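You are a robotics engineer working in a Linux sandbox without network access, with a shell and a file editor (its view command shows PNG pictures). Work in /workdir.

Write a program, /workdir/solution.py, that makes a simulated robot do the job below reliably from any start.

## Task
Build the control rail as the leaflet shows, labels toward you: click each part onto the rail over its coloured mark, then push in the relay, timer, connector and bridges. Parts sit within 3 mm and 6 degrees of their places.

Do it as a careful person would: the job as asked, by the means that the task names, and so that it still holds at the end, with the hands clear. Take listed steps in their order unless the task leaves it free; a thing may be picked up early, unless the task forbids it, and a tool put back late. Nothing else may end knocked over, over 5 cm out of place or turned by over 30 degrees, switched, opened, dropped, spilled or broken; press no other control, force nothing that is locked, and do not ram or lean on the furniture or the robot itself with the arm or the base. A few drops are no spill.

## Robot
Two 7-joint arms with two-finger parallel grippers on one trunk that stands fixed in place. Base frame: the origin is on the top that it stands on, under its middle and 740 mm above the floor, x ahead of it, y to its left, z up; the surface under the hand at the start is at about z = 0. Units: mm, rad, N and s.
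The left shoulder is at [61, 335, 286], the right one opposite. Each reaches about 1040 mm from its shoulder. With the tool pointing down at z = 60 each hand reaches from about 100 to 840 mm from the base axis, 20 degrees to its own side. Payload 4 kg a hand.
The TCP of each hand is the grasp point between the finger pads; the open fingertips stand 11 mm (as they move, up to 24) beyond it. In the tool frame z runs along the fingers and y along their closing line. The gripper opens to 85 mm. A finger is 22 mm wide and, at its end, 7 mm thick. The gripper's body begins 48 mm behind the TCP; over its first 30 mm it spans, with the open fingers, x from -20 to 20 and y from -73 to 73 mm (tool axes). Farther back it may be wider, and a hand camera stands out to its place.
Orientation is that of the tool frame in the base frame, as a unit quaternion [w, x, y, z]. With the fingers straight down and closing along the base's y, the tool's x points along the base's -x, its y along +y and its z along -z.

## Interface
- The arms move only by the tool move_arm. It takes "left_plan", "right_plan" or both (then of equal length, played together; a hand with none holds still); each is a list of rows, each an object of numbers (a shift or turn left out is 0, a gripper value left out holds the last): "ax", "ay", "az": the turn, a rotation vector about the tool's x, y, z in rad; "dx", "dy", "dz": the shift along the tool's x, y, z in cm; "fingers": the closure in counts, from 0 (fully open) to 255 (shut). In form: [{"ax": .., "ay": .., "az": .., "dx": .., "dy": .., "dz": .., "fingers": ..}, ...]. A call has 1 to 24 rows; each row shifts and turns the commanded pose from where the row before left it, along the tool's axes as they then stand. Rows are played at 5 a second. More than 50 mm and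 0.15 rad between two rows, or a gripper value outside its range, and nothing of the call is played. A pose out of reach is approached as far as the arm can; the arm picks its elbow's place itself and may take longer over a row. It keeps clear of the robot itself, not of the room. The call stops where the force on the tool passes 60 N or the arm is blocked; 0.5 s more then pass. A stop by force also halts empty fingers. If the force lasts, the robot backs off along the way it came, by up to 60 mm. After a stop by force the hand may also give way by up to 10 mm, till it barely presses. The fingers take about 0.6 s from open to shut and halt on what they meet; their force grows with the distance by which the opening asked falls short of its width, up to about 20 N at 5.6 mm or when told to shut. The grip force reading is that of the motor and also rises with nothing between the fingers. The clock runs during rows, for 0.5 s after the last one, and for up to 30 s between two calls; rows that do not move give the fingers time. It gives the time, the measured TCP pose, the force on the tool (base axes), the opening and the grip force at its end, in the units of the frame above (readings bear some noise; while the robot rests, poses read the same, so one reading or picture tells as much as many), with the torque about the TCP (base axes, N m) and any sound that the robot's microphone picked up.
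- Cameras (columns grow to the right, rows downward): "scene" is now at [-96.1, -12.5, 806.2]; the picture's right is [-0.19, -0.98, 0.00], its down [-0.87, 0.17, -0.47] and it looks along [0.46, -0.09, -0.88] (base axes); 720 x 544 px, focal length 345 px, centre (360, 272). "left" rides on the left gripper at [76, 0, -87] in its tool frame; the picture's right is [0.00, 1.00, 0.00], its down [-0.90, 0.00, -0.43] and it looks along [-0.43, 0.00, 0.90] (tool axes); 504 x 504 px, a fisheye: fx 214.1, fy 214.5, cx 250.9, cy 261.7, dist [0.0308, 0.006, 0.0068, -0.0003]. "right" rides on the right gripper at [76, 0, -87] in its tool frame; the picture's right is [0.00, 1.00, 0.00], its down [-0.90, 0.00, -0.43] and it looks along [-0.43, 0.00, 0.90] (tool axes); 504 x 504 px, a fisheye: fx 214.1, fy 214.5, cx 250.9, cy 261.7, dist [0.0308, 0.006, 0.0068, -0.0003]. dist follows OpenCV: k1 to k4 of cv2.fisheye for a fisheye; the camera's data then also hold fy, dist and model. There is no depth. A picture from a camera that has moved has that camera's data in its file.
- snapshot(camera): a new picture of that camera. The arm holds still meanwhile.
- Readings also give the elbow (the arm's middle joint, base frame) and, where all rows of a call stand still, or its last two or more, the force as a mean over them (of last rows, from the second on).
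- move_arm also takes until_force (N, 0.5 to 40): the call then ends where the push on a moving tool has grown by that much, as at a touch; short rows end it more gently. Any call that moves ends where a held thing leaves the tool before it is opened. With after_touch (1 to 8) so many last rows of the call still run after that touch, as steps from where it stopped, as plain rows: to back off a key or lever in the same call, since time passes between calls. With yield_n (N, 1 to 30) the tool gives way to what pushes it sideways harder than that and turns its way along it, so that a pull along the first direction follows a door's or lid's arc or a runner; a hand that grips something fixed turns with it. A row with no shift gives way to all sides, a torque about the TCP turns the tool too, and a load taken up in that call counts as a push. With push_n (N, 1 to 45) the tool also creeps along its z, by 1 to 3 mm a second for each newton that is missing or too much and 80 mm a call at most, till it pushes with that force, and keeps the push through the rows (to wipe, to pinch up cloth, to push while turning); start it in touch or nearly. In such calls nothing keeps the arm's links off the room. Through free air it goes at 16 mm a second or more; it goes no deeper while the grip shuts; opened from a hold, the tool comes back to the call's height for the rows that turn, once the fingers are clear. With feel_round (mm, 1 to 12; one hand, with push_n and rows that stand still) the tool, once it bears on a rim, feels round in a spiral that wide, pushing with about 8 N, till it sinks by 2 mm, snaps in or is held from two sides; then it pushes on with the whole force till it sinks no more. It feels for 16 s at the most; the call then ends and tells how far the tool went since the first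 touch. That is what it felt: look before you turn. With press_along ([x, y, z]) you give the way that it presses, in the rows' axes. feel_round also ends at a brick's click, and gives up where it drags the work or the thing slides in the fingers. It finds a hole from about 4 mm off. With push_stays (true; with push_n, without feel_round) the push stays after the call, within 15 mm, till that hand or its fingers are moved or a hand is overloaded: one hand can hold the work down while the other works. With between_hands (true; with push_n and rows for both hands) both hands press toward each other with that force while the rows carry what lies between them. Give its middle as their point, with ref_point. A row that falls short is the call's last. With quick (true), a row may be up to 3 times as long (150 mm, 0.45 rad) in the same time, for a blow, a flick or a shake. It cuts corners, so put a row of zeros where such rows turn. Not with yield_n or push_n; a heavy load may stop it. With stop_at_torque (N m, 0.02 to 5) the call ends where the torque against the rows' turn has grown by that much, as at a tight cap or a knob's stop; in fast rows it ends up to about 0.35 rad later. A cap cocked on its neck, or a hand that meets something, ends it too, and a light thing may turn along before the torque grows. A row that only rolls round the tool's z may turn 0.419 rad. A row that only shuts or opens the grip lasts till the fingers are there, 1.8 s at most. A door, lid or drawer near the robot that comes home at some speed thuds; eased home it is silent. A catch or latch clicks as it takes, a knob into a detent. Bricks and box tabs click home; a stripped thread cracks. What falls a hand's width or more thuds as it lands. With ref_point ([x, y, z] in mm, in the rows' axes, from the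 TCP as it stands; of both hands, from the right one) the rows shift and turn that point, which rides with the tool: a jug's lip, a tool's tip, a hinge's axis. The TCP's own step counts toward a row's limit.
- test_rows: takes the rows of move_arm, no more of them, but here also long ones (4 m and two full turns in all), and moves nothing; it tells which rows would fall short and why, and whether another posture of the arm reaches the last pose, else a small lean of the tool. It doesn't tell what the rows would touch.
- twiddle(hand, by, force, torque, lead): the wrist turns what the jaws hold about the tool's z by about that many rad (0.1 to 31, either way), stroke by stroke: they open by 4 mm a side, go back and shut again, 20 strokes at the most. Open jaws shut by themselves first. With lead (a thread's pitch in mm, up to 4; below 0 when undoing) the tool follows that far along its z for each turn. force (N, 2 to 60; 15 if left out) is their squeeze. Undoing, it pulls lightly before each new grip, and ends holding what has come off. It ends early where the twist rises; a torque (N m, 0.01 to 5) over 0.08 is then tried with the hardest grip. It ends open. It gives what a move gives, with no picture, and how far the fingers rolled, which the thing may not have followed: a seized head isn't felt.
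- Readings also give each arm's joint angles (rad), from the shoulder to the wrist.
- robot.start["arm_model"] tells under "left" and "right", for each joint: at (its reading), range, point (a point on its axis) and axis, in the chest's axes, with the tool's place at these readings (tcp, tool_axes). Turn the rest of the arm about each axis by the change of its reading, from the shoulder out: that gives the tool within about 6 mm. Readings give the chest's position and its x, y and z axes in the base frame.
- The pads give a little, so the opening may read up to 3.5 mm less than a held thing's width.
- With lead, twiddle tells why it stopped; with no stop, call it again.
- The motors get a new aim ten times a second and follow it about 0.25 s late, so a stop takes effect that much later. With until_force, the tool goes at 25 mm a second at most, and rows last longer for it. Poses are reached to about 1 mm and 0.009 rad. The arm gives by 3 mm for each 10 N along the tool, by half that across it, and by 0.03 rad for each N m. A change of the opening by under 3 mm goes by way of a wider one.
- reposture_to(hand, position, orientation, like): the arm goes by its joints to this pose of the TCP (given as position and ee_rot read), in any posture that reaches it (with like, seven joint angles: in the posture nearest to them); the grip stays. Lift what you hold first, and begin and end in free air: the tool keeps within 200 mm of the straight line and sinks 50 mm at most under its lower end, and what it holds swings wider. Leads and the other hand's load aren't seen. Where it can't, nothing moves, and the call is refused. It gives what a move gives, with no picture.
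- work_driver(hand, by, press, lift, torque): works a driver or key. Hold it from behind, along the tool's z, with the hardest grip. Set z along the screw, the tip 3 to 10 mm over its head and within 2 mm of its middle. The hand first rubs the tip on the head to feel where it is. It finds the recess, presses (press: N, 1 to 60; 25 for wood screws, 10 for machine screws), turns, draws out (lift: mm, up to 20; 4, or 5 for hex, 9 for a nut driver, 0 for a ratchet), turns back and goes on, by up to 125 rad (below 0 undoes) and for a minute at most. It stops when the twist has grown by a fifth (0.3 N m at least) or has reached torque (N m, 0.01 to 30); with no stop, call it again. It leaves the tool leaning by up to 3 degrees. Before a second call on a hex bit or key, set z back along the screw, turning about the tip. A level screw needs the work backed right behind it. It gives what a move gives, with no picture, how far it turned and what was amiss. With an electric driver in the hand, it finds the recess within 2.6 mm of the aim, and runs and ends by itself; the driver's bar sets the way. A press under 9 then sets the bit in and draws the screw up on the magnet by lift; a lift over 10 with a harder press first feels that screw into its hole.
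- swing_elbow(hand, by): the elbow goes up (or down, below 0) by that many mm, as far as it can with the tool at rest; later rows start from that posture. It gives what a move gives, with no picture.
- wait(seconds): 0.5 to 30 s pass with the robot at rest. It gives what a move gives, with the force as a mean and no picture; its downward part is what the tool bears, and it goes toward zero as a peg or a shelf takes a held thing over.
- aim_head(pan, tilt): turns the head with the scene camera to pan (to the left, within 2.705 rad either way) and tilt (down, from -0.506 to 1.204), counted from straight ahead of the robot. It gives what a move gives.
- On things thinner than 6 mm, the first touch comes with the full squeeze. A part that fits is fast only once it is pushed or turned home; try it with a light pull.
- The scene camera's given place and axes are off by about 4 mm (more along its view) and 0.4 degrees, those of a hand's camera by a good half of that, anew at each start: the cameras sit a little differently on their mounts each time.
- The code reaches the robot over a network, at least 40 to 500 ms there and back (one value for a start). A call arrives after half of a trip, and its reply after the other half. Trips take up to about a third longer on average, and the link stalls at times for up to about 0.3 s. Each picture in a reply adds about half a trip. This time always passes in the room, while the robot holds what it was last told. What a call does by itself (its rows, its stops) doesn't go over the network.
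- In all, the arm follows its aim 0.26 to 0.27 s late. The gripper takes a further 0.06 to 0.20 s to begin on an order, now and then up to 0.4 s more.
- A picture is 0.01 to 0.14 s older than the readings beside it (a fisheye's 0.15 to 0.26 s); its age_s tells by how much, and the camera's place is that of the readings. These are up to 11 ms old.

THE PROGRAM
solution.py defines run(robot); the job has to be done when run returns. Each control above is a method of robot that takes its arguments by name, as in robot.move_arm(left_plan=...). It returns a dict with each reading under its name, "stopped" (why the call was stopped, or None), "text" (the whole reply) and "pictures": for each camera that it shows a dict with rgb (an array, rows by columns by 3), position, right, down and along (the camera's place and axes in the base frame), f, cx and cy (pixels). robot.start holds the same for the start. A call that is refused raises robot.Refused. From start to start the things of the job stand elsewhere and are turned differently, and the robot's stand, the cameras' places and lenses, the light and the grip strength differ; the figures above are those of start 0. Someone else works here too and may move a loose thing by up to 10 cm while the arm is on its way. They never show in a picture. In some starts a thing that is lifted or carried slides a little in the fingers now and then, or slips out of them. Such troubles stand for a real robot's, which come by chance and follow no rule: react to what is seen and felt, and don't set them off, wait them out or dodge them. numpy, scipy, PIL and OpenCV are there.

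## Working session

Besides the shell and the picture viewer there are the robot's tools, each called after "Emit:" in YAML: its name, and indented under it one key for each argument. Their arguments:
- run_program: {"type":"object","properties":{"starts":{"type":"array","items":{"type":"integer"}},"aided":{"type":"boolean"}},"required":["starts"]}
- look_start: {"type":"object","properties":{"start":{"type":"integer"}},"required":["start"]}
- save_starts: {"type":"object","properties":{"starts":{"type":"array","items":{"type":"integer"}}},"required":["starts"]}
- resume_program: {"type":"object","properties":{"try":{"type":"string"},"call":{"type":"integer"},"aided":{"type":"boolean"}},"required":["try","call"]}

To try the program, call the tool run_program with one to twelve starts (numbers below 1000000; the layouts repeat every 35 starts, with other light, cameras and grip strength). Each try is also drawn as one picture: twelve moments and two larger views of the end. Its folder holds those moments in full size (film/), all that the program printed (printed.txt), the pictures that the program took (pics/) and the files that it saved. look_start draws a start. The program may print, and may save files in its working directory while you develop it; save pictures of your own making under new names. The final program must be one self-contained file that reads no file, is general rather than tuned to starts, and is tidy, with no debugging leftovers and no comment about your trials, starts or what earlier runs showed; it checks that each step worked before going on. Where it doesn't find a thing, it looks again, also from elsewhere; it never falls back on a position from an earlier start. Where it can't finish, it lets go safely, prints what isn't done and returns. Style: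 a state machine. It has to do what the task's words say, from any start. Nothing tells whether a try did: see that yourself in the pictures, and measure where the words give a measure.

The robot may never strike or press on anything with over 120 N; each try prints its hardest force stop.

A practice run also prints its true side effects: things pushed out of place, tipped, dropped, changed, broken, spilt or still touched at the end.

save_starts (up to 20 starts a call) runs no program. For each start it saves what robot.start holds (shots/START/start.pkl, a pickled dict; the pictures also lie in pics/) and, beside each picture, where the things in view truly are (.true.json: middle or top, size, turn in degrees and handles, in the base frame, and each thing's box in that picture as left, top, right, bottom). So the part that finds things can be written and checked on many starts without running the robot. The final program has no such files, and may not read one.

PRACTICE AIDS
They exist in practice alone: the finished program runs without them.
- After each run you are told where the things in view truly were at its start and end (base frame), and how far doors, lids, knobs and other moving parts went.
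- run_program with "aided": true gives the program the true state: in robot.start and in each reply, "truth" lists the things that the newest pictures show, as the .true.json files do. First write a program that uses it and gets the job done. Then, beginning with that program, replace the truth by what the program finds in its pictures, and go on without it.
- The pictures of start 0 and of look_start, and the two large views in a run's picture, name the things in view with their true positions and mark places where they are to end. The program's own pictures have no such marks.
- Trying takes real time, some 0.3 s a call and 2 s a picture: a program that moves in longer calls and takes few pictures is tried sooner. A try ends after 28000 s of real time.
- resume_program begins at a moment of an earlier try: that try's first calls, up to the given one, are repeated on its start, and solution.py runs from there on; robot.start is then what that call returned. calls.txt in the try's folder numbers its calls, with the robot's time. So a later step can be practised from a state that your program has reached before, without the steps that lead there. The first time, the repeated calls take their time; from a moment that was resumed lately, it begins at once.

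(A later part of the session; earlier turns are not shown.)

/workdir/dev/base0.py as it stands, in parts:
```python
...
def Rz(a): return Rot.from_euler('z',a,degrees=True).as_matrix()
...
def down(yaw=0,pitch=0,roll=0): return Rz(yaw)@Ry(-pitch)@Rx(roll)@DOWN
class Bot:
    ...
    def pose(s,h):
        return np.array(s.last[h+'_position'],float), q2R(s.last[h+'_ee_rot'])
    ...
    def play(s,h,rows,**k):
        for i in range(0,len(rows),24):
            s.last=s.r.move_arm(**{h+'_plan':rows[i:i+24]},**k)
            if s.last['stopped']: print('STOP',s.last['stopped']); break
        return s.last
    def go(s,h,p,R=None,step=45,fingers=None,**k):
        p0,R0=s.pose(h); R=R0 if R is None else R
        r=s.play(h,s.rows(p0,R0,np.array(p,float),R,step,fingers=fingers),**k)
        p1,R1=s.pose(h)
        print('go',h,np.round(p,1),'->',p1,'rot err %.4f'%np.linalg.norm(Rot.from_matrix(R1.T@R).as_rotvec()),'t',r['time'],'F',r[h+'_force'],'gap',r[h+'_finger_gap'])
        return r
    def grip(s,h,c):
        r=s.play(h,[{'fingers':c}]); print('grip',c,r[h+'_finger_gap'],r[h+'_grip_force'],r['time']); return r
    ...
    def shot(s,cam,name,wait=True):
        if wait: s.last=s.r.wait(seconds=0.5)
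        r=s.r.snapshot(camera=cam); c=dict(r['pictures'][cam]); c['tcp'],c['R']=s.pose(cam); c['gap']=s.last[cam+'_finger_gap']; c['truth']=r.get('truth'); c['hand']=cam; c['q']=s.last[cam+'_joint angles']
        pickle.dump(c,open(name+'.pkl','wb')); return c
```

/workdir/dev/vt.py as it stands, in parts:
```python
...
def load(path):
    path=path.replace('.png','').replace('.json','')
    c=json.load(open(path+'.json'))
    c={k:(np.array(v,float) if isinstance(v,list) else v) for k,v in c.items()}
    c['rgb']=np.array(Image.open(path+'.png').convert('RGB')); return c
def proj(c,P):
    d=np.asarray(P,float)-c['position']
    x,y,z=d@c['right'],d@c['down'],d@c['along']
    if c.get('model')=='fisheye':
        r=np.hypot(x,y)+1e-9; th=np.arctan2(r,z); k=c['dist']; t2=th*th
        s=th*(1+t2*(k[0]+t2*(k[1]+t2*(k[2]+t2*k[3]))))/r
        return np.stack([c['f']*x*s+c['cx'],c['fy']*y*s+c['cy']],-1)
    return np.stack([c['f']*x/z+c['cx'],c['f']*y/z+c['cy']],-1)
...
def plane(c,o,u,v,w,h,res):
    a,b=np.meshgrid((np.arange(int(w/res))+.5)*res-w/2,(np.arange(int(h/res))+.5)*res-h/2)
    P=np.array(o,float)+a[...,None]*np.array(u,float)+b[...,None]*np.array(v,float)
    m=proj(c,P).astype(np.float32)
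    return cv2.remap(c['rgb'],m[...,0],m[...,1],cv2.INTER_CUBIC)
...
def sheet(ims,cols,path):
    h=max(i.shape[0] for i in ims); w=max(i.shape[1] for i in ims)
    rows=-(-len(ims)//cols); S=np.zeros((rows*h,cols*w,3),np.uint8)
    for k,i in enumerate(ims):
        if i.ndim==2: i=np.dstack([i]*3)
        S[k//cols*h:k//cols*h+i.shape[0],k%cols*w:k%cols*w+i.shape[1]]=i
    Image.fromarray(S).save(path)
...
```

```bash
cd /workdir; ls runs/005_start0; head -40 runs/005_start0/printed.txt; cd dev; cat >> vt.py <<'E'
import pickle
def pk(p): return pickle.load(open(p if p.endswith('.pkl') else p+'.pkl','rb'))
E
python3 -c "
from vt import *
import math
o=np.array([521,-71,7.]); u=np.array([20,-421,0.]); u/=np.linalg.norm(u)
v=np.array([math.sin(.5),0.023,math.cos(.5)]); v-=u*(u@v); v/=np.linalg.norm(v)
k=0;ims={}
for j,(vv,us) in enumerate([(230,(-138,0,138)),(140,(138,0,-138)),(50,(-138,0,138))]):
    for uu in us:
        c=pk('../runs/005_start0/leaf%d'%k);k+=1
        ims[j*3+uu//138+1]=plane(c,o+uu*u+vv*v,u,-v,160,110,0.2)
sheet([ims[i] for i in range(6)],2,'../v/a.png')
sheet([ims[i] for i in range(6,9)],2,'../v/b.png')
"
```

```text
cal_left0.pkl
cal_left1.pkl
cal_left2.pkl
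cal_left3.pkl
cal_left4.pkl
cal_left5.pkl
cal_left6.pkl
cal_left7.pkl
cal_left8.pkl
cal_right0.pkl
cal_right1.pkl
cal_right2.pkl
cal_right3.pkl
cal_right4.pkl
cal_right5.pkl
cal_right6.pkl
cal_right7.pkl
cal_right8.pkl
calls.txt
calnw_left1.pkl
calnw_left3.pkl
calnw_right1.pkl
calnw_right3.pkl
film
film.png
leaf0.pkl
leaf1.pkl
leaf2.pkl
leaf3.pkl
leaf4.pkl
leaf5.pkl
leaf6.pkl
leaf7.pkl
leaf8.pkl
pics
printed.txt
solution.py
go left [350 330 300] -> [349.5 330.6 300.3] rot err 0.0028 t 3.8 F [-0.4, -0.2, 0.3] gap 85.0
go right [ 380 -100  260] -> [379.3 -99.9 260. ] rot err 0.0063 t 5.6 F [-0.6, 1.1, 0.2] gap 85.1
[[-0.47930943 -0.04745242  0.87636222]
 [-0.02277004  0.9988735   0.04163241]
 [-0.87735056 -0.         -0.47984998]] 1.0
go right [580.5  70.  307.1] -> [580.5  68.8 308.3] rot err 0.0077 t 8.0 F [1.2, 0.6, 1.1] gap 85.1
go right [633.1  72.5 278.3] -> [633.1  73.3 278.2] rot err 0.0082 t 9.2 F [-0.4, -0.7, 0.3] gap 85.1
go right [639.6 -65.4 278.3] -> [640.5 -64.2 278.9] rot err 0.0066 t 12.1 F [0.5, -0.8, 0.5] gap 85.1
go right [ 646.2 -203.2  278.3] -> [ 646.5 -204.3  279.1] rot err 0.0075 t 14.3 F [0.0, -0.2, -1.1] gap 85.1
go right [ 603.  -205.3  199.3] -> [ 602.9 -204.8  198.5] rot err 0.0068 t 16.9 F [1.0, 0.5, 0.8] gap 85.1
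go right [596.5 -67.4 199.3] -> [596.9 -67.7 198.5] rot err 0.0025 t 19.0 F [-0.6, 0.1, 0.4] gap 85.1
go right [589.9  70.4 199.3] -> [588.7  70.9 199.5] rot err 0.0028 t 21.1 F [-0.9, -0.2, 0.9] gap 85.1
go right [546.8  68.4 120.4] -> [546.2  68.2 120.7] rot err 0.0012 t 22.9 F [-0.1, -0.4, -0.1] gap 85.1
go right [553.3 -69.5 120.4] -> [555.5 -68.8 119.2] rot err 0.0009 t 25.7 F [-0.1, -0.4, 0.8] gap 85.1
go right [ 559.9 -207.3  120.4] -> [ 560.2 -208.3  121.1] rot err 0.0098 t 27.8 F [0.2, 0.5, 0.6] gap 85.1
go right [ 472.2 -211.5  168.4] -> [ 540.4 -208.2  132.8] rot err 0.0058 t 30.0 F [0.4, 0.5, 0.6] gap 85.1
go right [330 -60 170] -> [330.  -59.6 168.9] rot err 0.0049 t 33.4 F [0.3, 0.4, 0.3] gap 85.1
go right [350 -60 120] -> [349.1 -60.  118.9] rot err 0.0060 t 34.6 F [0.2, 0.8, -1.0] gap 85.1
go right [ 340 -120   60] -> [ 339.3 -120.    60.1] rot err 0.0060 t 37.8 F [0.0, -0.5, 0.7] gap 85.1
go right [340   0  60] -> [339.2  -0.8  59.5] rot err 0.0049 t 41.4 F [-0.1, -0.1, 0.3] gap 85.1
go right [310 -30  70] -> [310.4 -29.3  69.6] rot err 0.0020 t 46.5 F [0.7, 0.0, 0.0] gap 85.1
go right [310 -90  70] -> [309.8 -90.4  69.6] rot err 0.0034 t 53.2 F [0.0, -0.5, -0.5] gap 85.1
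go right [380 -60  90] -> [380.  -59.6  90.9] rot err 0.0040 t 57.7 F [0.0, -0.3, 0.2] gap 85.1
go right [300 -60  70] -> [300.1 -61.   69.3] rot err 0.0029 t 61.7 F [-0.4, 0.0, 0.3] gap 85.1
go right [330 -60  80] -> [329.7 -60.8  81. ] rot err 0.0042 t 65.2 F [-0.6, 0.2, 0.2] gap 85.1
go right [330 -60  80] -> [330.  -60.1  80.2] rot err 0.0105 t 69.2 F [-0.1, -0.5, 0.4] gap 85.1
[329.9, -59.9, 80.0] [-0.002, 0.002, 0.976, -0.217]
[329.9, -59.9, 80.0] [-0.002, 0.002, 0.976, -0.217]
[329.9, -59.9, 80.0] [-0.002, 0.002, 0.976, -0.217]
0.02 [329.9, -59.9, 80.0] [-0.002, 0.002, 0.976, -0.217]
0.02 [329.9, -59.9, 80.0] [-0.002, 0.002, 0.976, -0.217]
0.02 [329.9, -59.9, 80.0] [-0.002, 0.002, 0.976, -0.217]
0.05 [328.7, -59.8, 79.8] [-0.002, 0.002, 0.976, -0.217]
0.05 [328.9, -59.8, 79.9] [-0.002, 0.002, 0.976, -0.217]
0.1 [327.9, -59.6, 80.0] [-0.002, 0.002, 0.976, -0.217]
-0.1 [328.0, -59.7, 80.0] [-0.002, 0.002, 0.976, -0.217]
-0.05 [329.0, -59.8, 79.9] [-0.002, 0.002, 0.976, -0.217]
-0.05 [328.9, -59.8, 79.9] [-0.002, 0.002, 0.976, -0.217]
go right [330 -60 170] -> [330.5 -60.1 170.4] rot err 0.0102 t 84.8 F [-0.5, 0.6, -0.5] gap 85.1
go right [ 380 -380  300] -> [ 380.4 -380.6  300.4] rot err 0.0082 t 88.0 F [-0.9, 0.4, -0.1] gap 85.1
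```

View /workdir/v/a.png

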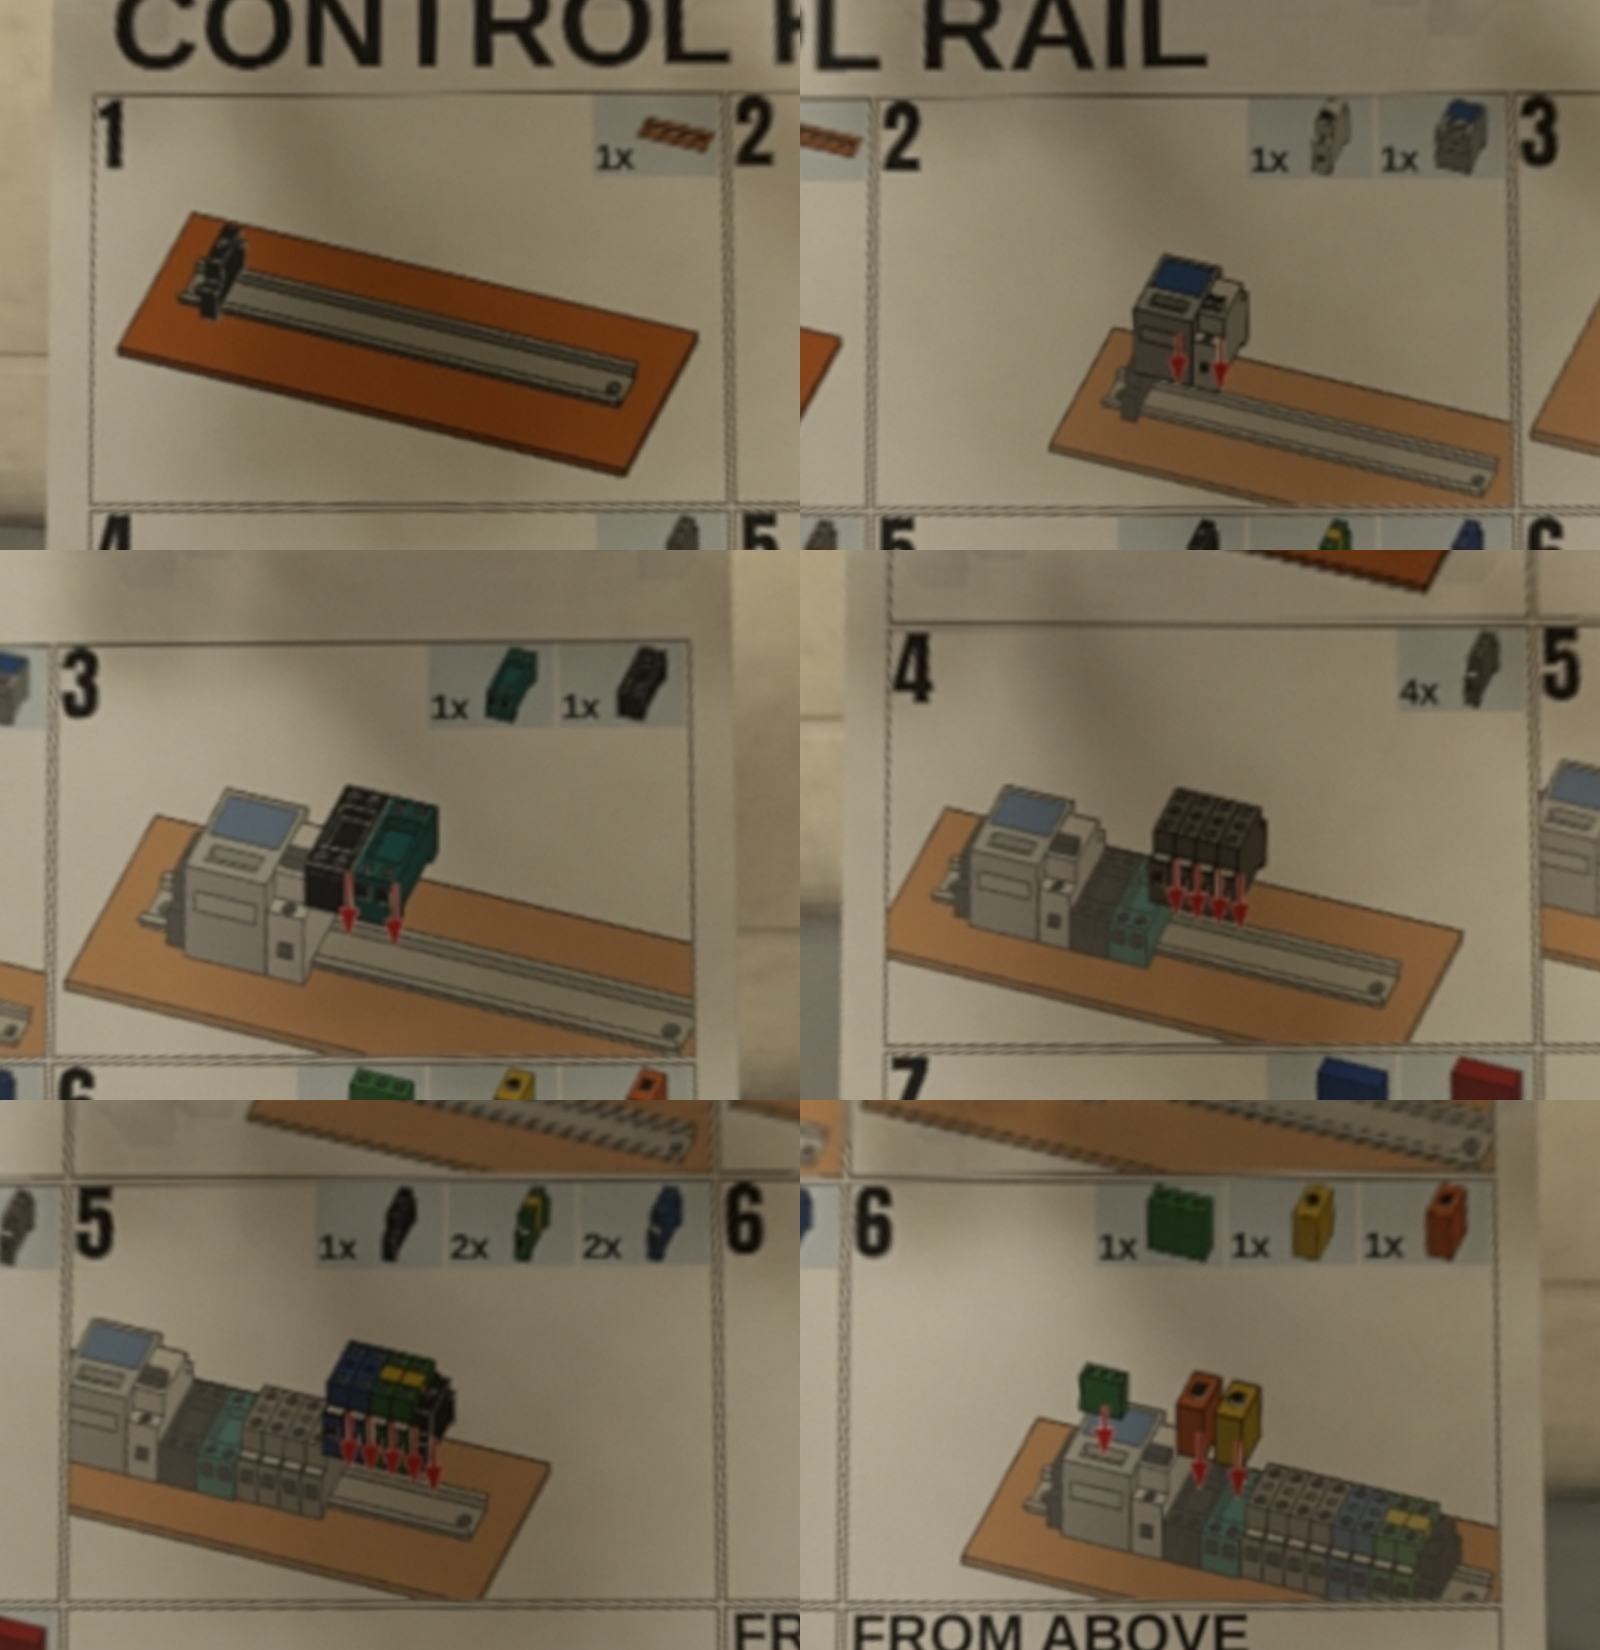

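View /workdir/v/b.png

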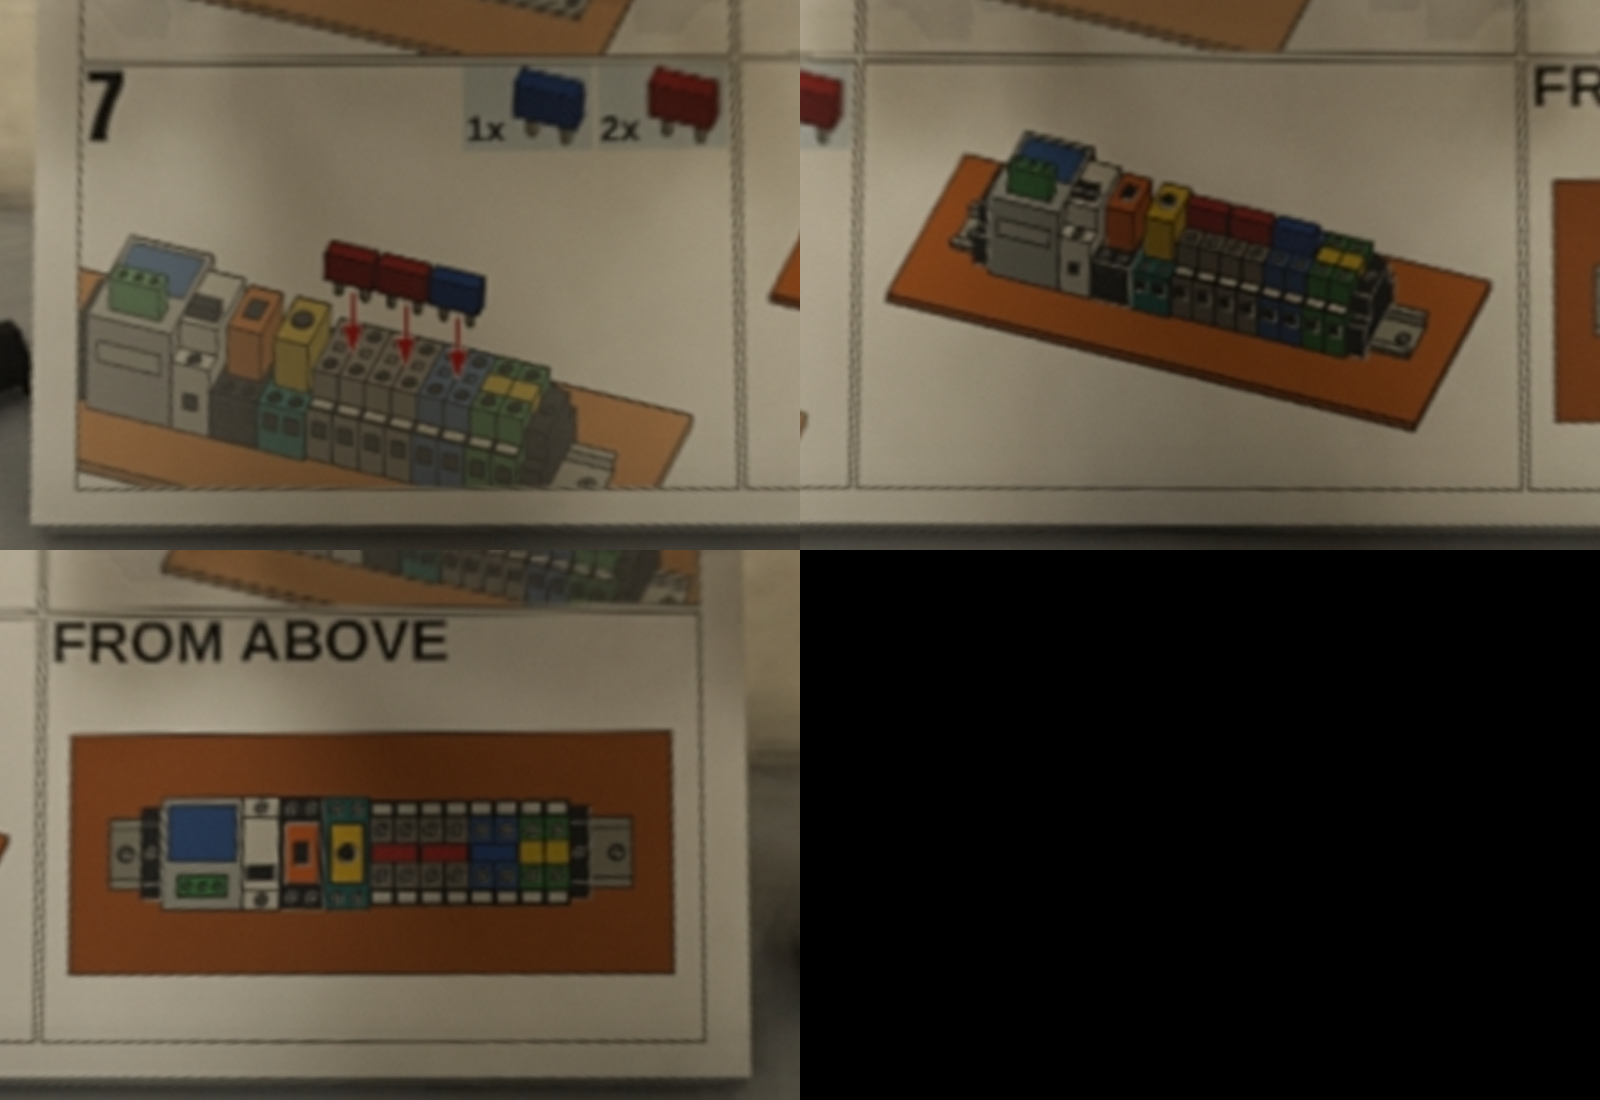

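```bash
cd /workdir/dev; cat > cal0.py <<'E'
from vt import *
from scipy.spatial.transform import Rotation as Rot
from scipy.optimize import least_squares
from scipy.ndimage import map_coordinates
import sys
run='../runs/005_start0/'
def finger_mask():
    m=np.zeros((504,504),np.uint8)
    cv2.fillPoly(m,[np.array([[0,504],[0,420],[50,400],[75,340],[115,325],[145,290],[185,290],[190,330],[175,350],[195,385],[305,385],[325,350],[312,330],[315,290],[360,290],[385,325],[425,340],[455,400],[504,420],[504,504]])],1)
    yy,xx=np.mgrid[:504,:504]; m[np.hypot(xx-251,yy-261)>245]=1
    return m
FM=finger_mask()
# board frame: u along rail to the right (-y), v toward back (+x), origin: marks' left end
B0=np.array([0,40.0,41,59,60,82,83,105,106,118,119,131,132,144,145,157,158,170,171,183,184,196,197,209,210,220.])
def segs(g):
    b=g[:26]; hv=g[26]; u0,u1,v0,v1=g[27:31]
    S=[]
    for i in range(13):
        for s in(-1,1): S.append(([b[2*i]+2,s*hv],[b[2*i+1]-2,s*hv],'e'))
    for s in(-1,1):
        for u in (b[0],b[25]): S.append(([u,s*27],[u,s*38],'e'))
        for i in (2,3,4,8,10,12): S.append(([(b[2*i]+b[2*i-1])/2,s*27],[(b[2*i]+b[2*i-1])/2,s*38],'e'))
    return S
def pts(g):
    P=[];T=[]
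    for a,b,_ in segs(g):
        a=np.array(a+[0.]);b=np.array(b+[0.])
        for t in np.linspace(0,1,4): P.append(a+(b-a)*t);T.append((b-a)/np.linalg.norm(b-a))
    return np.array(P),np.array(T)
def board(x):
    R=Rot.from_rotvec(x[3:6]).as_matrix()@np.array([[0,1,0],[-1,0,0],[0,0,1.]]); return R,x[:3]
def cam(c,e):
    R=c['R']; dR=R@Rot.from_rotvec(e[3:6]).as_matrix()@R.T
    d=dict(c); d['position']=c['position']+R@e[:3]
    for k in('right','down','along'): d[k]=dR@c[k]
    d['f']=c['f']*(1+e[6]);d['fy']=c['fy']*(1+e[6]);d['cx']=c['cx']+e[7];d['cy']=c['cy']+e[8]
    return d
def meas(c,P,T,rng):
    p=proj(c,P);t=proj(c,P+T*.5)-p;t/=np.linalg.norm(t,axis=1,keepdims=True);n=t[:,::-1]*[1,-1]
    s=np.arange(-rng-1,rng+1.01,.25)
    im=c['rgb'].astype(np.float32)
    q=(p[:,None]+s[None,:,None]*n[:,None]).astype(np.float32)
    pr=sum(cv2.remap(im,q[...,0]+np.float32(k)*t[:,None,0].astype(np.float32),q[...,1]+np.float32(k)*t[:,None,1].astype(np.float32),cv2.INTER_CUBIC) for k in(-1,0,1))/3
    g=np.linalg.norm(pr[:,6:]-pr[:,:-6],axis=2); ss=s[3:-3]
    i=(g*np.exp(-(ss/rng)**2*.5)).argmax(1); ar=np.arange(len(P))
    w=np.clip(g-g[ar,i][:,None]*.6,0,None)*(abs(ss[None]-ss[i][:,None])<1.6)
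    off=(w*ss).sum(1)/(w.sum(1)+1e-9)
    pi=np.clip(p.round().astype(int),0,503)
    ok=(g[ar,i]>12)&(FM[pi[:,1],pi[:,0]]==0)
    return p+off[:,None]*n,n,ok
if __name__=='__main__':
  for h in('right','left'):
    C=[pk(run+'cal_%s%d'%(h,k)) for k in range(9)]
    print(h,[np.round(c['R'].T@(c['position']-c['tcp']),2) for c in C[:3]],C[0]['f'],[c['age_s'] for c in C])
    for mode in ('pose','intr','geo'):
      g=np.r_[B0,41.,0,0,0,0]
      x=np.r_[315,35,8,0,0,0.01,np.zeros(9)]
      for rng in(12,8,5,3,2,2):
        R,o=board(x);P,T=pts(g);M=[meas(cam(c,x[6:]),P@R.T+o,T@R.T,rng) for c in C]
        def res(z,split=False):
            xx=z[:15].copy(); gg=g.copy()
            if mode=='pose': xx[12:]=0
            if mode=='geo': gg[1:27]=z[15:]
            R,o=board(xx);P,T=pts(gg)
            r=[((proj(cam(c,xx[6:]),P@R.T+o)-m[0])*m[1]).sum(1)[m[2]] for c,m in zip(C,M)]
            if split: return r
            return np.concatenate(r+[(z[15:]-np.r_[B0[1:],41])*.1,z[12:15]*.01])
        z=least_squares(res,np.r_[x,g[1:27]],loss='cauchy',f_scale=rng/6,x_scale='jac',max_nfev=15).x
        x=z[:15]
        if mode=='geo': g[1:27]=z[15:]
      np.set_printoptions(precision=3,suppress=True,linewidth=160)
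      print(mode,'board',x[:3],np.degrees(x[3:6]),'cam',x[6:9],np.degrees(x[9:12]),x[12:])
      print('  rms',[round(float(np.median(abs(r))*1.48),2) for r in res(z,True)])
      if mode=='geo': print(g[:27], (g[1:25:2]+g[2:26:2])/2)
E
python3 cal0.py
```

```text
right [array([ 75.9 ,  -0.37, -86.7 ]), array([ 75.7 ,  -0.43, -86.6 ]), array([ 75.9,  -0.4, -86.3])] 214.1 [0.246, 0.233, 0.228, 0.224, 0.23, 0.219, 0.237, 0.22, 0.241]
pose board [307.449  33.254   7.022] [ 0.124 -0.002  0.726] cam [ 2.986 -0.617  0.734] [-0.266 -0.122  0.1  ] [0. 0. 0.]
  rms [0.84, 2.08, 2.01, 0.21, 0.25, 0.41, 0.43, 0.46, 0.41]
intr board [307.57   33.186   7.406] [ 0.152 -0.062  0.688] cam [ 1.993 -0.47   1.474] [-0.332 -0.327  0.045] [-0.008  0.478  1.235]
  rms [0.78, 2.07, 2.17, 0.26, 0.28, 0.55, 0.26, 0.32, 0.46]
geo board [307.416  30.906  11.368] [-0.209 -0.106  0.667] cam [ 0.175 -0.6    1.405] [-0.064 -0.143  0.162] [-0.007 -1.132  1.064]
  rms [0.65, 1.3, 0.82, 0.17, 0.17, 0.27, 0.19, 0.19, 0.44]
[  0.     39.997  40.964  57.679  58.815  80.542  81.724 103.282 104.314 118.023 119.017 131.077 132.013 144.046 144.943 155.549 149.652 170.018 170.985
 172.302 182.969 196.005 197.005 208.033 198.356 212.553  39.568] [ 40.481  58.247  81.133 103.798 118.52  131.545 144.494 152.6   170.502 177.636 196.505 203.194]
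left [array([ 75.3,  -0.1, -86.2]), array([ 75.2,   0.1, -86.3]), array([ 75.2,   0. , -86.1])] 214.1 [0.183, 0.199, 0.203, 0.206, 0.212, 0.185, 0.189, 0.202, 0.196]
pose board [302.791  33.204   6.407] [-0.016  0.21   1.838] cam [ 5.214  1.012 -3.026] [-0.124 -0.164  0.037] [0. 0. 0.]
  rms [1.57, 2.66, 2.44, 0.24, 0.23, 0.36, 0.34, 0.37, 0.42]
intr board [303.131  33.039   7.307] [0.194 0.23  1.727] cam [ 3.171  1.455 -2.406] [-0.358 -0.956 -0.089] [-0.011  1.479  4.422]
  rms [1.35, 2.87, 2.35, 0.29, 0.29, 0.37, 0.25, 0.39, 0.38]
geo board [302.92   30.524  11.27 ] [-0.156 -0.054  1.807] cam [ 2.552  1.062 -2.609] [-0.12  -0.412 -0.007] [-0.004 -0.151  1.705]
  rms [1.77, 2.23, 1.59, 0.18, 0.21, 0.17, 0.15, 0.18, 0.25]
[  0.     40.572  40.735  57.47   58.709  80.336  81.529 102.942 102.401 118.04  118.963 131.096 131.977 143.998 144.802 147.565 156.924 170.019 171.108
 172.075 182.516 196.015 196.991 210.881 213.416 212.149  39.53 ] [ 40.654  58.089  80.933 102.671 118.502 131.537 144.4   152.245 170.563 177.295 196.503 212.148]
```

```bash
cd /workdir/dev; python3 - <<'E'
import re
s=open('cal0.py').read()
s=s.replace("B0=np.array([0,40.0,41,59,60,82,83,105,106,118,119,131,132,144,145,157,158,170,171,183,184,196,197,209,210,220.])","W=np.array([40,18,22,22]+[12]*8+[10.]); B0=np.stack([np.cumsum(W+.6)-W-.6,np.cumsum(W+.6)-.6],1).ravel()")
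s=s.replace("B0,41.,0","B0,40.,0").replace("np.r_[B0[1:],41]","np.r_[B0[1:],40]").replace("np.r_[315,35,8,0,0,0.01","np.r_[307,32,10,0,0,0.012").replace("(12,8,5,3,2,2)","(10,6,4,3,2,2)")
s+='''
    ims=[]
    for c,m in zip(C,M):
        cc=cam(c,x[6:]);R,o=board(x)
        im=plane(cc,o+R@[107,0,0],R[:,0],-R[:,1],340,140,0.45)
        for u in B0: cv2.line(im,(int((u-107+170)/.45),int((70+38)/.45)),(int((u-107+170)/.45),int((70+46)/.45)),(255,255,255))
        ims.append(im)
    sheet(ims,2,'../v/%s.png'%('a' if h=='right' else 'b'))
'''
open('cal0.py','w').write(s)
E
python3 cal0.py
```

```text
right [array([ 75.9 ,  -0.37, -86.7 ]), array([ 75.7 ,  -0.43, -86.6 ]), array([ 75.9,  -0.4, -86.3])] 214.1 [0.246, 0.233, 0.228, 0.224, 0.23, 0.219, 0.237, 0.22, 0.241]
pose board [307.343  31.799   9.971] [-0.111 -0.109  0.733] cam [ 1.593 -0.682  0.587] [-0.348 -0.029  0.037] [0. 0. 0.]
  rms [0.99, 1.54, 1.39, 0.25, 0.21, 0.3, 0.25, 0.27, 0.42]
intr board [307.504  31.703  10.434] [-0.035  0.007  0.686] cam [ 0.266 -0.987  1.531] [-0.325 -0.228  0.073] [-0.01  -0.484  1.523]
  rms [0.73, 1.76, 1.2, 0.28, 0.23, 0.27, 0.27, 0.26, 0.5]
geo board [307.427  30.917  11.356] [-0.199 -0.106  0.663] cam [ 0.213 -0.617  1.333] [-0.058 -0.151  0.168] [-0.006 -1.175  1.09 ]
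  rms [0.66, 1.31, 0.88, 0.17, 0.15, 0.25, 0.2, 0.19, 0.45]
[  0.     39.985  40.612  57.892  58.606  80.775  81.512 103.498 104.113 116.466 116.947 128.982 129.65  141.683 142.2   152.286 152.966 166.835 167.408
 177.359 177.993 192.003 192.61  202.98  203.504 212.6    39.579] [ 40.298  58.249  81.143 103.806 116.707 129.316 141.942 152.626 167.122 177.676 192.307 203.242]
left [array([ 75.3,  -0.1, -86.2]), array([ 75.2,   0.1, -86.3]), array([ 75.2,   0. , -86.1])] 214.1 [0.183, 0.199, 0.203, 0.206, 0.212, 0.185, 0.189, 0.202, 0.196]
pose board [302.803  31.775   9.288] [-0.191 -0.144  1.825] cam [ 3.999  1.011 -2.895] [-0.161 -0.142 -0.009] [0. 0. 0.]
  rms [1.67, 2.47, 1.84, 0.21, 0.19, 0.27, 0.21, 0.3, 0.38]
intr board [303.048  31.694   9.909] [-0.099 -0.039  1.736] cam [ 2.025  0.779 -2.455] [-0.058 -0.771  0.056] [-0.01  -0.703  3.952]
  rms [1.47, 2.61, 1.48, 0.29, 0.27, 0.26, 0.2, 0.35, 0.45]
geo board [302.962  30.609  11.196] [-0.153 -0.075  1.792] cam [ 1.908  1.143 -2.212] [-0.025 -0.613  0.004] [-0.008 -0.393  2.973]
  rms [1.63, 2.38, 1.33, 0.2, 0.23, 0.26, 0.18, 0.17, 0.35]
[  0.     39.659  48.948  55.905  60.37   80.678  81.337 103.18  103.743 116.413 116.868 128.996 129.581 141.678 142.192 151.992 152.806 166.896 167.465
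 177.243 177.749 192.026 192.615 215.917 209.048 212.482  39.558] [ 44.304  58.137  81.007 103.462 116.641 129.288 141.935 152.399 167.181 177.496 192.32  212.483]
```

View /workdir/v/a.png

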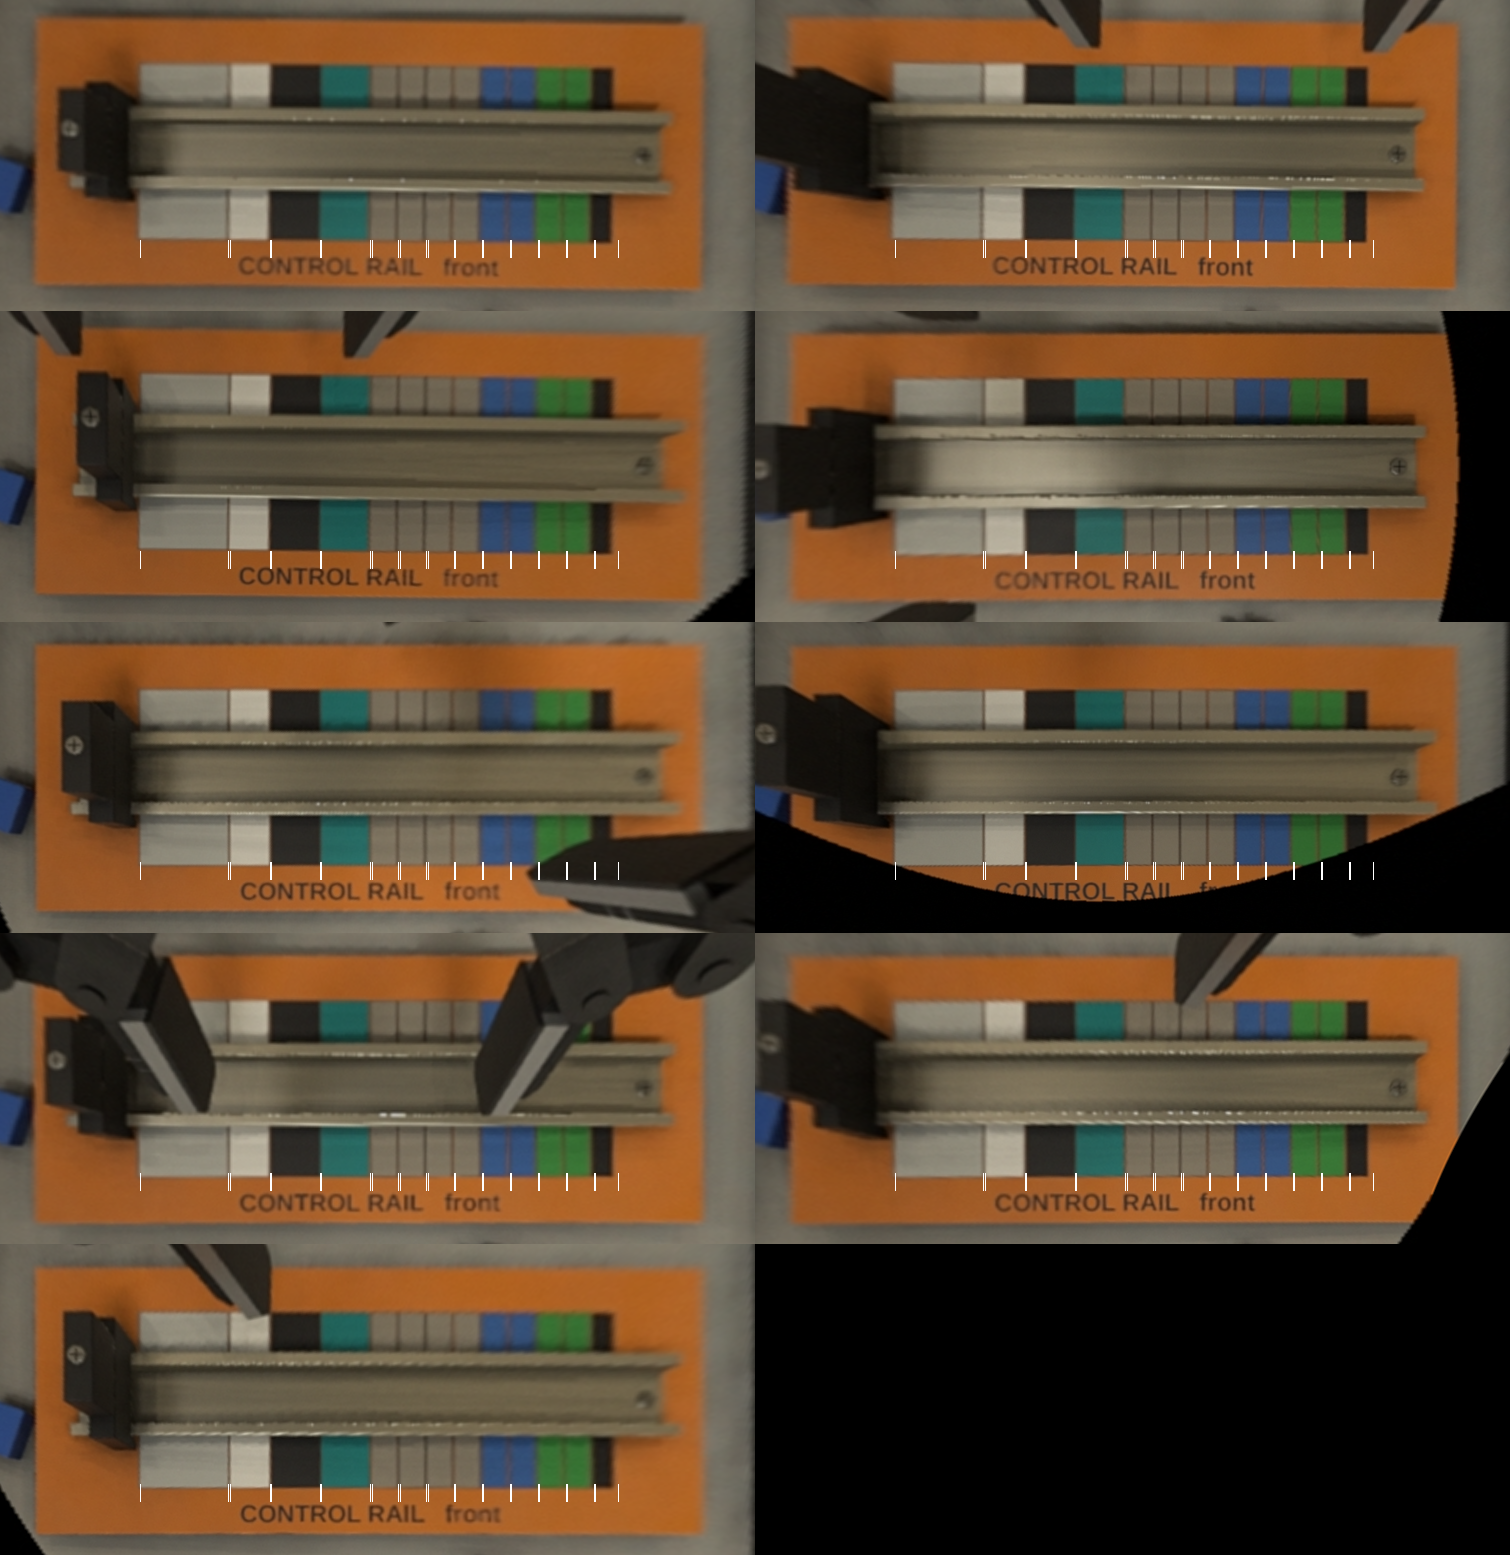

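```bash
cd /workdir/dev; cat > cal1.py <<'E'
from cal0 import *
np.set_printoptions(precision=3,suppress=True,linewidth=160)
C=[pk(run+'cal_%s%d'%(h,k)) for h in('right','left') for k in range(9)]
hi=[0]*9+[1]*9; bi=[0]*3+[1]*6+[1]*3+[2]*6
for mode in('geo','geo+intr','geo+intr+sep'):
    if 'sep' in mode: bi=[0]*3+[1]*6+[3]*3+[2]*6
    g=np.r_[B0*212.6/215.2,39.6,0,0,0,0]
    x=np.r_[310,31,11,0,0,0,0.0, 307.4,31,11,0,0,.012, 303,31,11,0,0,.031, 307.4,31,11,0,0,.012,np.zeros(18)]
    x=np.r_[[310,31,11,0,0,0.],[307.4,31,11,0,0,.012],[303,31,11,0,0,.031],[307.4,31,11,0,0,.012],np.zeros(18)]
    E=lambda x,i:x[24+9*hi[i]:33+9*hi[i]]
    for rng in(8,6,4,3,2,2):
        P,T=pts(g);M=[]
        for i,c in enumerate(C):
            R,o=board(x[6*bi[i]:]);M.append(meas(cam(c,E(x,i)),P@R.T+o,T@R.T,rng))
        g0=g.copy()
        def res(z,split=False):
            xx=z[:42].copy(); gg=g.copy(); gg[1:27]=z[42:]
            if 'intr' not in mode: xx[30:33]=0;xx[39:42]=0
            P,T=pts(gg);r=[]
            for i,(c,m) in enumerate(zip(C,M)):
                R,o=board(xx[6*bi[i]:]); r.append(((proj(cam(c,E(xx,i)),P@R.T+o)-m[0])*m[1]).sum(1)[m[2]])
            if split: return r
            return np.concatenate(r+[(z[42:]-g0[1:27])*.5,(z[:42]-x)*.01])
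        z=least_squares(res,np.r_[x,g[1:27]],loss='cauchy',f_scale=rng/6,x_scale='jac',max_nfev=8).x
        x=z[:42]; g[1:27]=z[42:]
    print(mode)
    for k in range(4): print(' board',x[6*k:6*k+3],np.degrees(x[6*k+3:6*k+6]))
    for k in(24,33): print(' cam',x[k:k+3],np.degrees(x[k+3:k+6]),x[k+6:k+9])
    print('  rms',[round(float(np.median(abs(r))*1.48),2) for r in res(z,True)])
    print(g[25:27], (g[1:25:2]+g[2:26:2])/2)
E
python3 cal1.py
```

```text
geo
 board [309.999  30.873  11.604] [-0.042 -0.008  0.115]
 board [307.576  30.832  11.452] [-0.197  0.035  0.651]
 board [302.77   30.449  10.917] [-0.264 -0.095  1.792]
 board [307.4  31.   11. ] [ 0.    -0.     0.688]
 cam [ 0.822 -0.41   0.787] [-0.324 -0.028  0.077] [-0.  0. -0.]
 cam [ 3.476  1.379 -2.919] [-0.031 -0.123  0.028] [0. 0. 0.]
  rms [0.14, 0.21, 0.15, 0.3, 0.22, 0.23, 0.17, 0.16, 0.28, 0.23, 0.29, 0.33, 0.29, 0.26, 0.27, 0.19, 0.19, 0.26]
[212.087  39.498] [ 39.778  58.054  80.872 103.512 115.208 127.674 140.102 152.288 164.96  177.264 189.877 202.753]
geo+intr
 board [310.     30.929  11.718] [-0.059 -0.013  0.106]
 board [307.58   30.877  11.576] [-0.203  0.021  0.643]
 board [302.799  30.499  10.99 ] [-0.275 -0.088  1.792]
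 board [307.4  31.   11. ] [-0.    -0.     0.688]
 cam [ 0.694 -0.476  1.102] [-0.31   0.084  0.098] [-0.002 -0.164 -0.48 ]
 cam [ 2.999  1.329 -2.003] [-0.066 -0.098  0.004] [-0.006  0.072 -0.087]
  rms [0.13, 0.2, 0.15, 0.3, 0.2, 0.21, 0.19, 0.17, 0.28, 0.15, 0.32, 0.28, 0.25, 0.25, 0.19, 0.22, 0.22, 0.29]
[212.146  39.477] [ 39.624  58.106  80.932 103.555 115.227 127.696 140.146 152.31  165.031 177.294 189.955 202.803]
geo+intr+sep
 board [309.902  30.757  11.786] [-0.083  0.042  0.1  ]
 board [307.356  30.635  11.671] [-0.204 -0.025  0.676]
 board [302.86   30.494  11.248] [-0.189 -0.051  1.814]
 board [308.276  31.107  11.308] [-0.127  0.025  0.542]
 cam [ 0.813 -0.5    1.014] [-0.22   0.139  0.139] [-0.002 -0.469 -0.667]
 cam [ 3.264  1.099 -2.612] [-0.188 -0.093 -0.007] [-0.001  0.111 -0.279]
  rms [0.13, 0.2, 0.17, 0.18, 0.15, 0.21, 0.17, 0.15, 0.26, 0.1, 0.19, 0.18, 0.16, 0.16, 0.17, 0.15, 0.15, 0.21]
[211.945  39.468] [ 39.772  58.054  80.863 102.892 115.306 127.737 140.188 152.171 165.066 177.135 189.975 202.613]
```

```bash
cd /workdir; cat >> dev/base0.py <<'E'
def note(r):
    keep=[l for l in r['text'].split('\n') if not any(l.startswith(k) for k in('time','left_','right_','chest','head','left joints','right joints'))]
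    return ' | '.join(keep)
def tipz(gap): return 11+math.sqrt(57.3**2-(gap/2-5)**2)-43.3
def counts(gap): return int(np.clip((85-gap)/85*255,0,255))
def lookpose(target,dist,az,el,above=25):
    # camera at dist from target, looking with heading az and elevation el (deg, down), target 'above' deg off centre away from fingers
    d=Rz(az)@np.array([math.cos(math.radians(el)),0,-math.sin(math.radians(el))])
    R=down(az,90-el+above-25.6)
    return np.array(target,float)-dist*d-R@np.array([76,0,-87.]),R
E
cat > dev/ex3.py <<'E'
def run(robot):
    b=Bot(robot)
    b.go('left',[400,300,250]); b.go('right',[400,-300,200])
    p0,_=b.pose('right')
    for i in range(8):
        r=b.play('right',[{'dx':-1.0}]); print(np.array(r['right_position'])-p0-[10*(i+1),0,0],note(r))
    # fingertip touch on the table
    b.go('right',[480,-250,120]); b.go('right',[250,-20,120]); b.go('right',[150,-20,120],down(90));
    for gap in (85,56,34,12):
        b.grip('right',counts(gap)); b.go('right',[150,-20,34],down(90))
        r=b.play('right',[{'dz':0.3}]*10,until_force=4); print('touch',gap,r['right_position'],r['right_force'],r['right_finger_gap'],r['stopped'],note(r))
        r=robot.wait(seconds=1); print('  wait',r['right_position'],r['right_force'])
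        for i in range(3):
            r=b.play('right',[{'dz':0.15},{},{}]); print('  push',r['right_position'],r['right_force'],r['right_finger_gap'],note(r))
        for i in range(2):
            r=b.play('right',[{'dz':-0.3},{},{}]); print('  back',r['right_position'],r['right_force'],r['right_finger_gap'],note(r))
        b.go('right',[150,-20,40],down(90))
    b.grip('right',0); b.go('right',[250,-20,150],down(90)); b.go('right',[400,-300,200],down(0))
    items=[('psu',559,-338,161,56,56),('black',525,-505,105,28,56),('teal',435,-514,66,28,56),('breaker',210,-528,-61,63,40),('grey',418,0,57,46,36)]
    for name,x,y,yaw,top,w in items:
        a=(yaw+90)%180-90
        if a>70: a-=180
        b.grip('right',counts(w+24))
        b.go('right',[x,y,160],down(a)); b.go('right',[x,y,top+35],down(a)); b.shot('right',name+'_top')
        z=top-14+tipz(w)
        r=b.go('right',[x,y,z],down(a)); print(note(r)); b.grip('right',255); b.shot('right',name+'_held0')
        b.go('right',[x,y,200],down(a)); b.shot('right',name+'_held1')
        S=np.array([400,20,260.])
        b.go('right',S,down(-90+0,0)); c=S+[0,0,-z+top/2]
        p,R=lookpose(c,150,-90,10,10); 
        b.go('left',p+[0,60,0],R); b.go('left',p,R); b.shot('left',name+'_s0')
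        for k,(yw,pt) in enumerate([(-45,0),(0,0),(45,0),(90,0),(90,40)]):
            b.go('right',S,down(yw,pt)); b.shot('left',name+'_s%d'%(k+1))
        b.go('left',p+[0,100,0],R)
        b.go('right',[x,y,200],down(a)); b.go('right',[x,y,z+0.5],down(a)); b.grip('right',counts(w+24)); b.go('right',[x,y,160],down(a))
E
cat dev/base0.py dev/ex3.py > solution.py; python3 -c "
exec(open('dev/base0.py').read())
p,R=lookpose([400,20,230],150,-90,10,10);print(p,R)"
```

```text
[400.          56.42321625 286.99503851] [[-9.59423094e-17  1.00000000e+00  2.00247047e-16]
 [ 4.32085749e-01  2.22044605e-16 -9.01832526e-01]
 [-9.01832526e-01  0.00000000e+00 -4.32085749e-01]]
```

```bash
cd /workdir; python3 - <<'E'
s=open('dev/ex3.py').read()
s=s.replace("p,R=lookpose(c,150,-90,10,10); ","p,R=c+[105,15,-5],down(0,0,-90); b.grip('left',255)")
s=s.replace("b.go('left',p+[0,60,0],R); b.go('left',p,R);","b.go('left',p+[0,120,0],R); print(note(b.go('left',p,R)));")
s=s.replace("p+[0,100,0]","p+[0,200,0]")
open('dev/ex3.py','w').write(s)
E
cat dev/base0.py dev/ex3.py > solution.py
```

```text
(no output)
```

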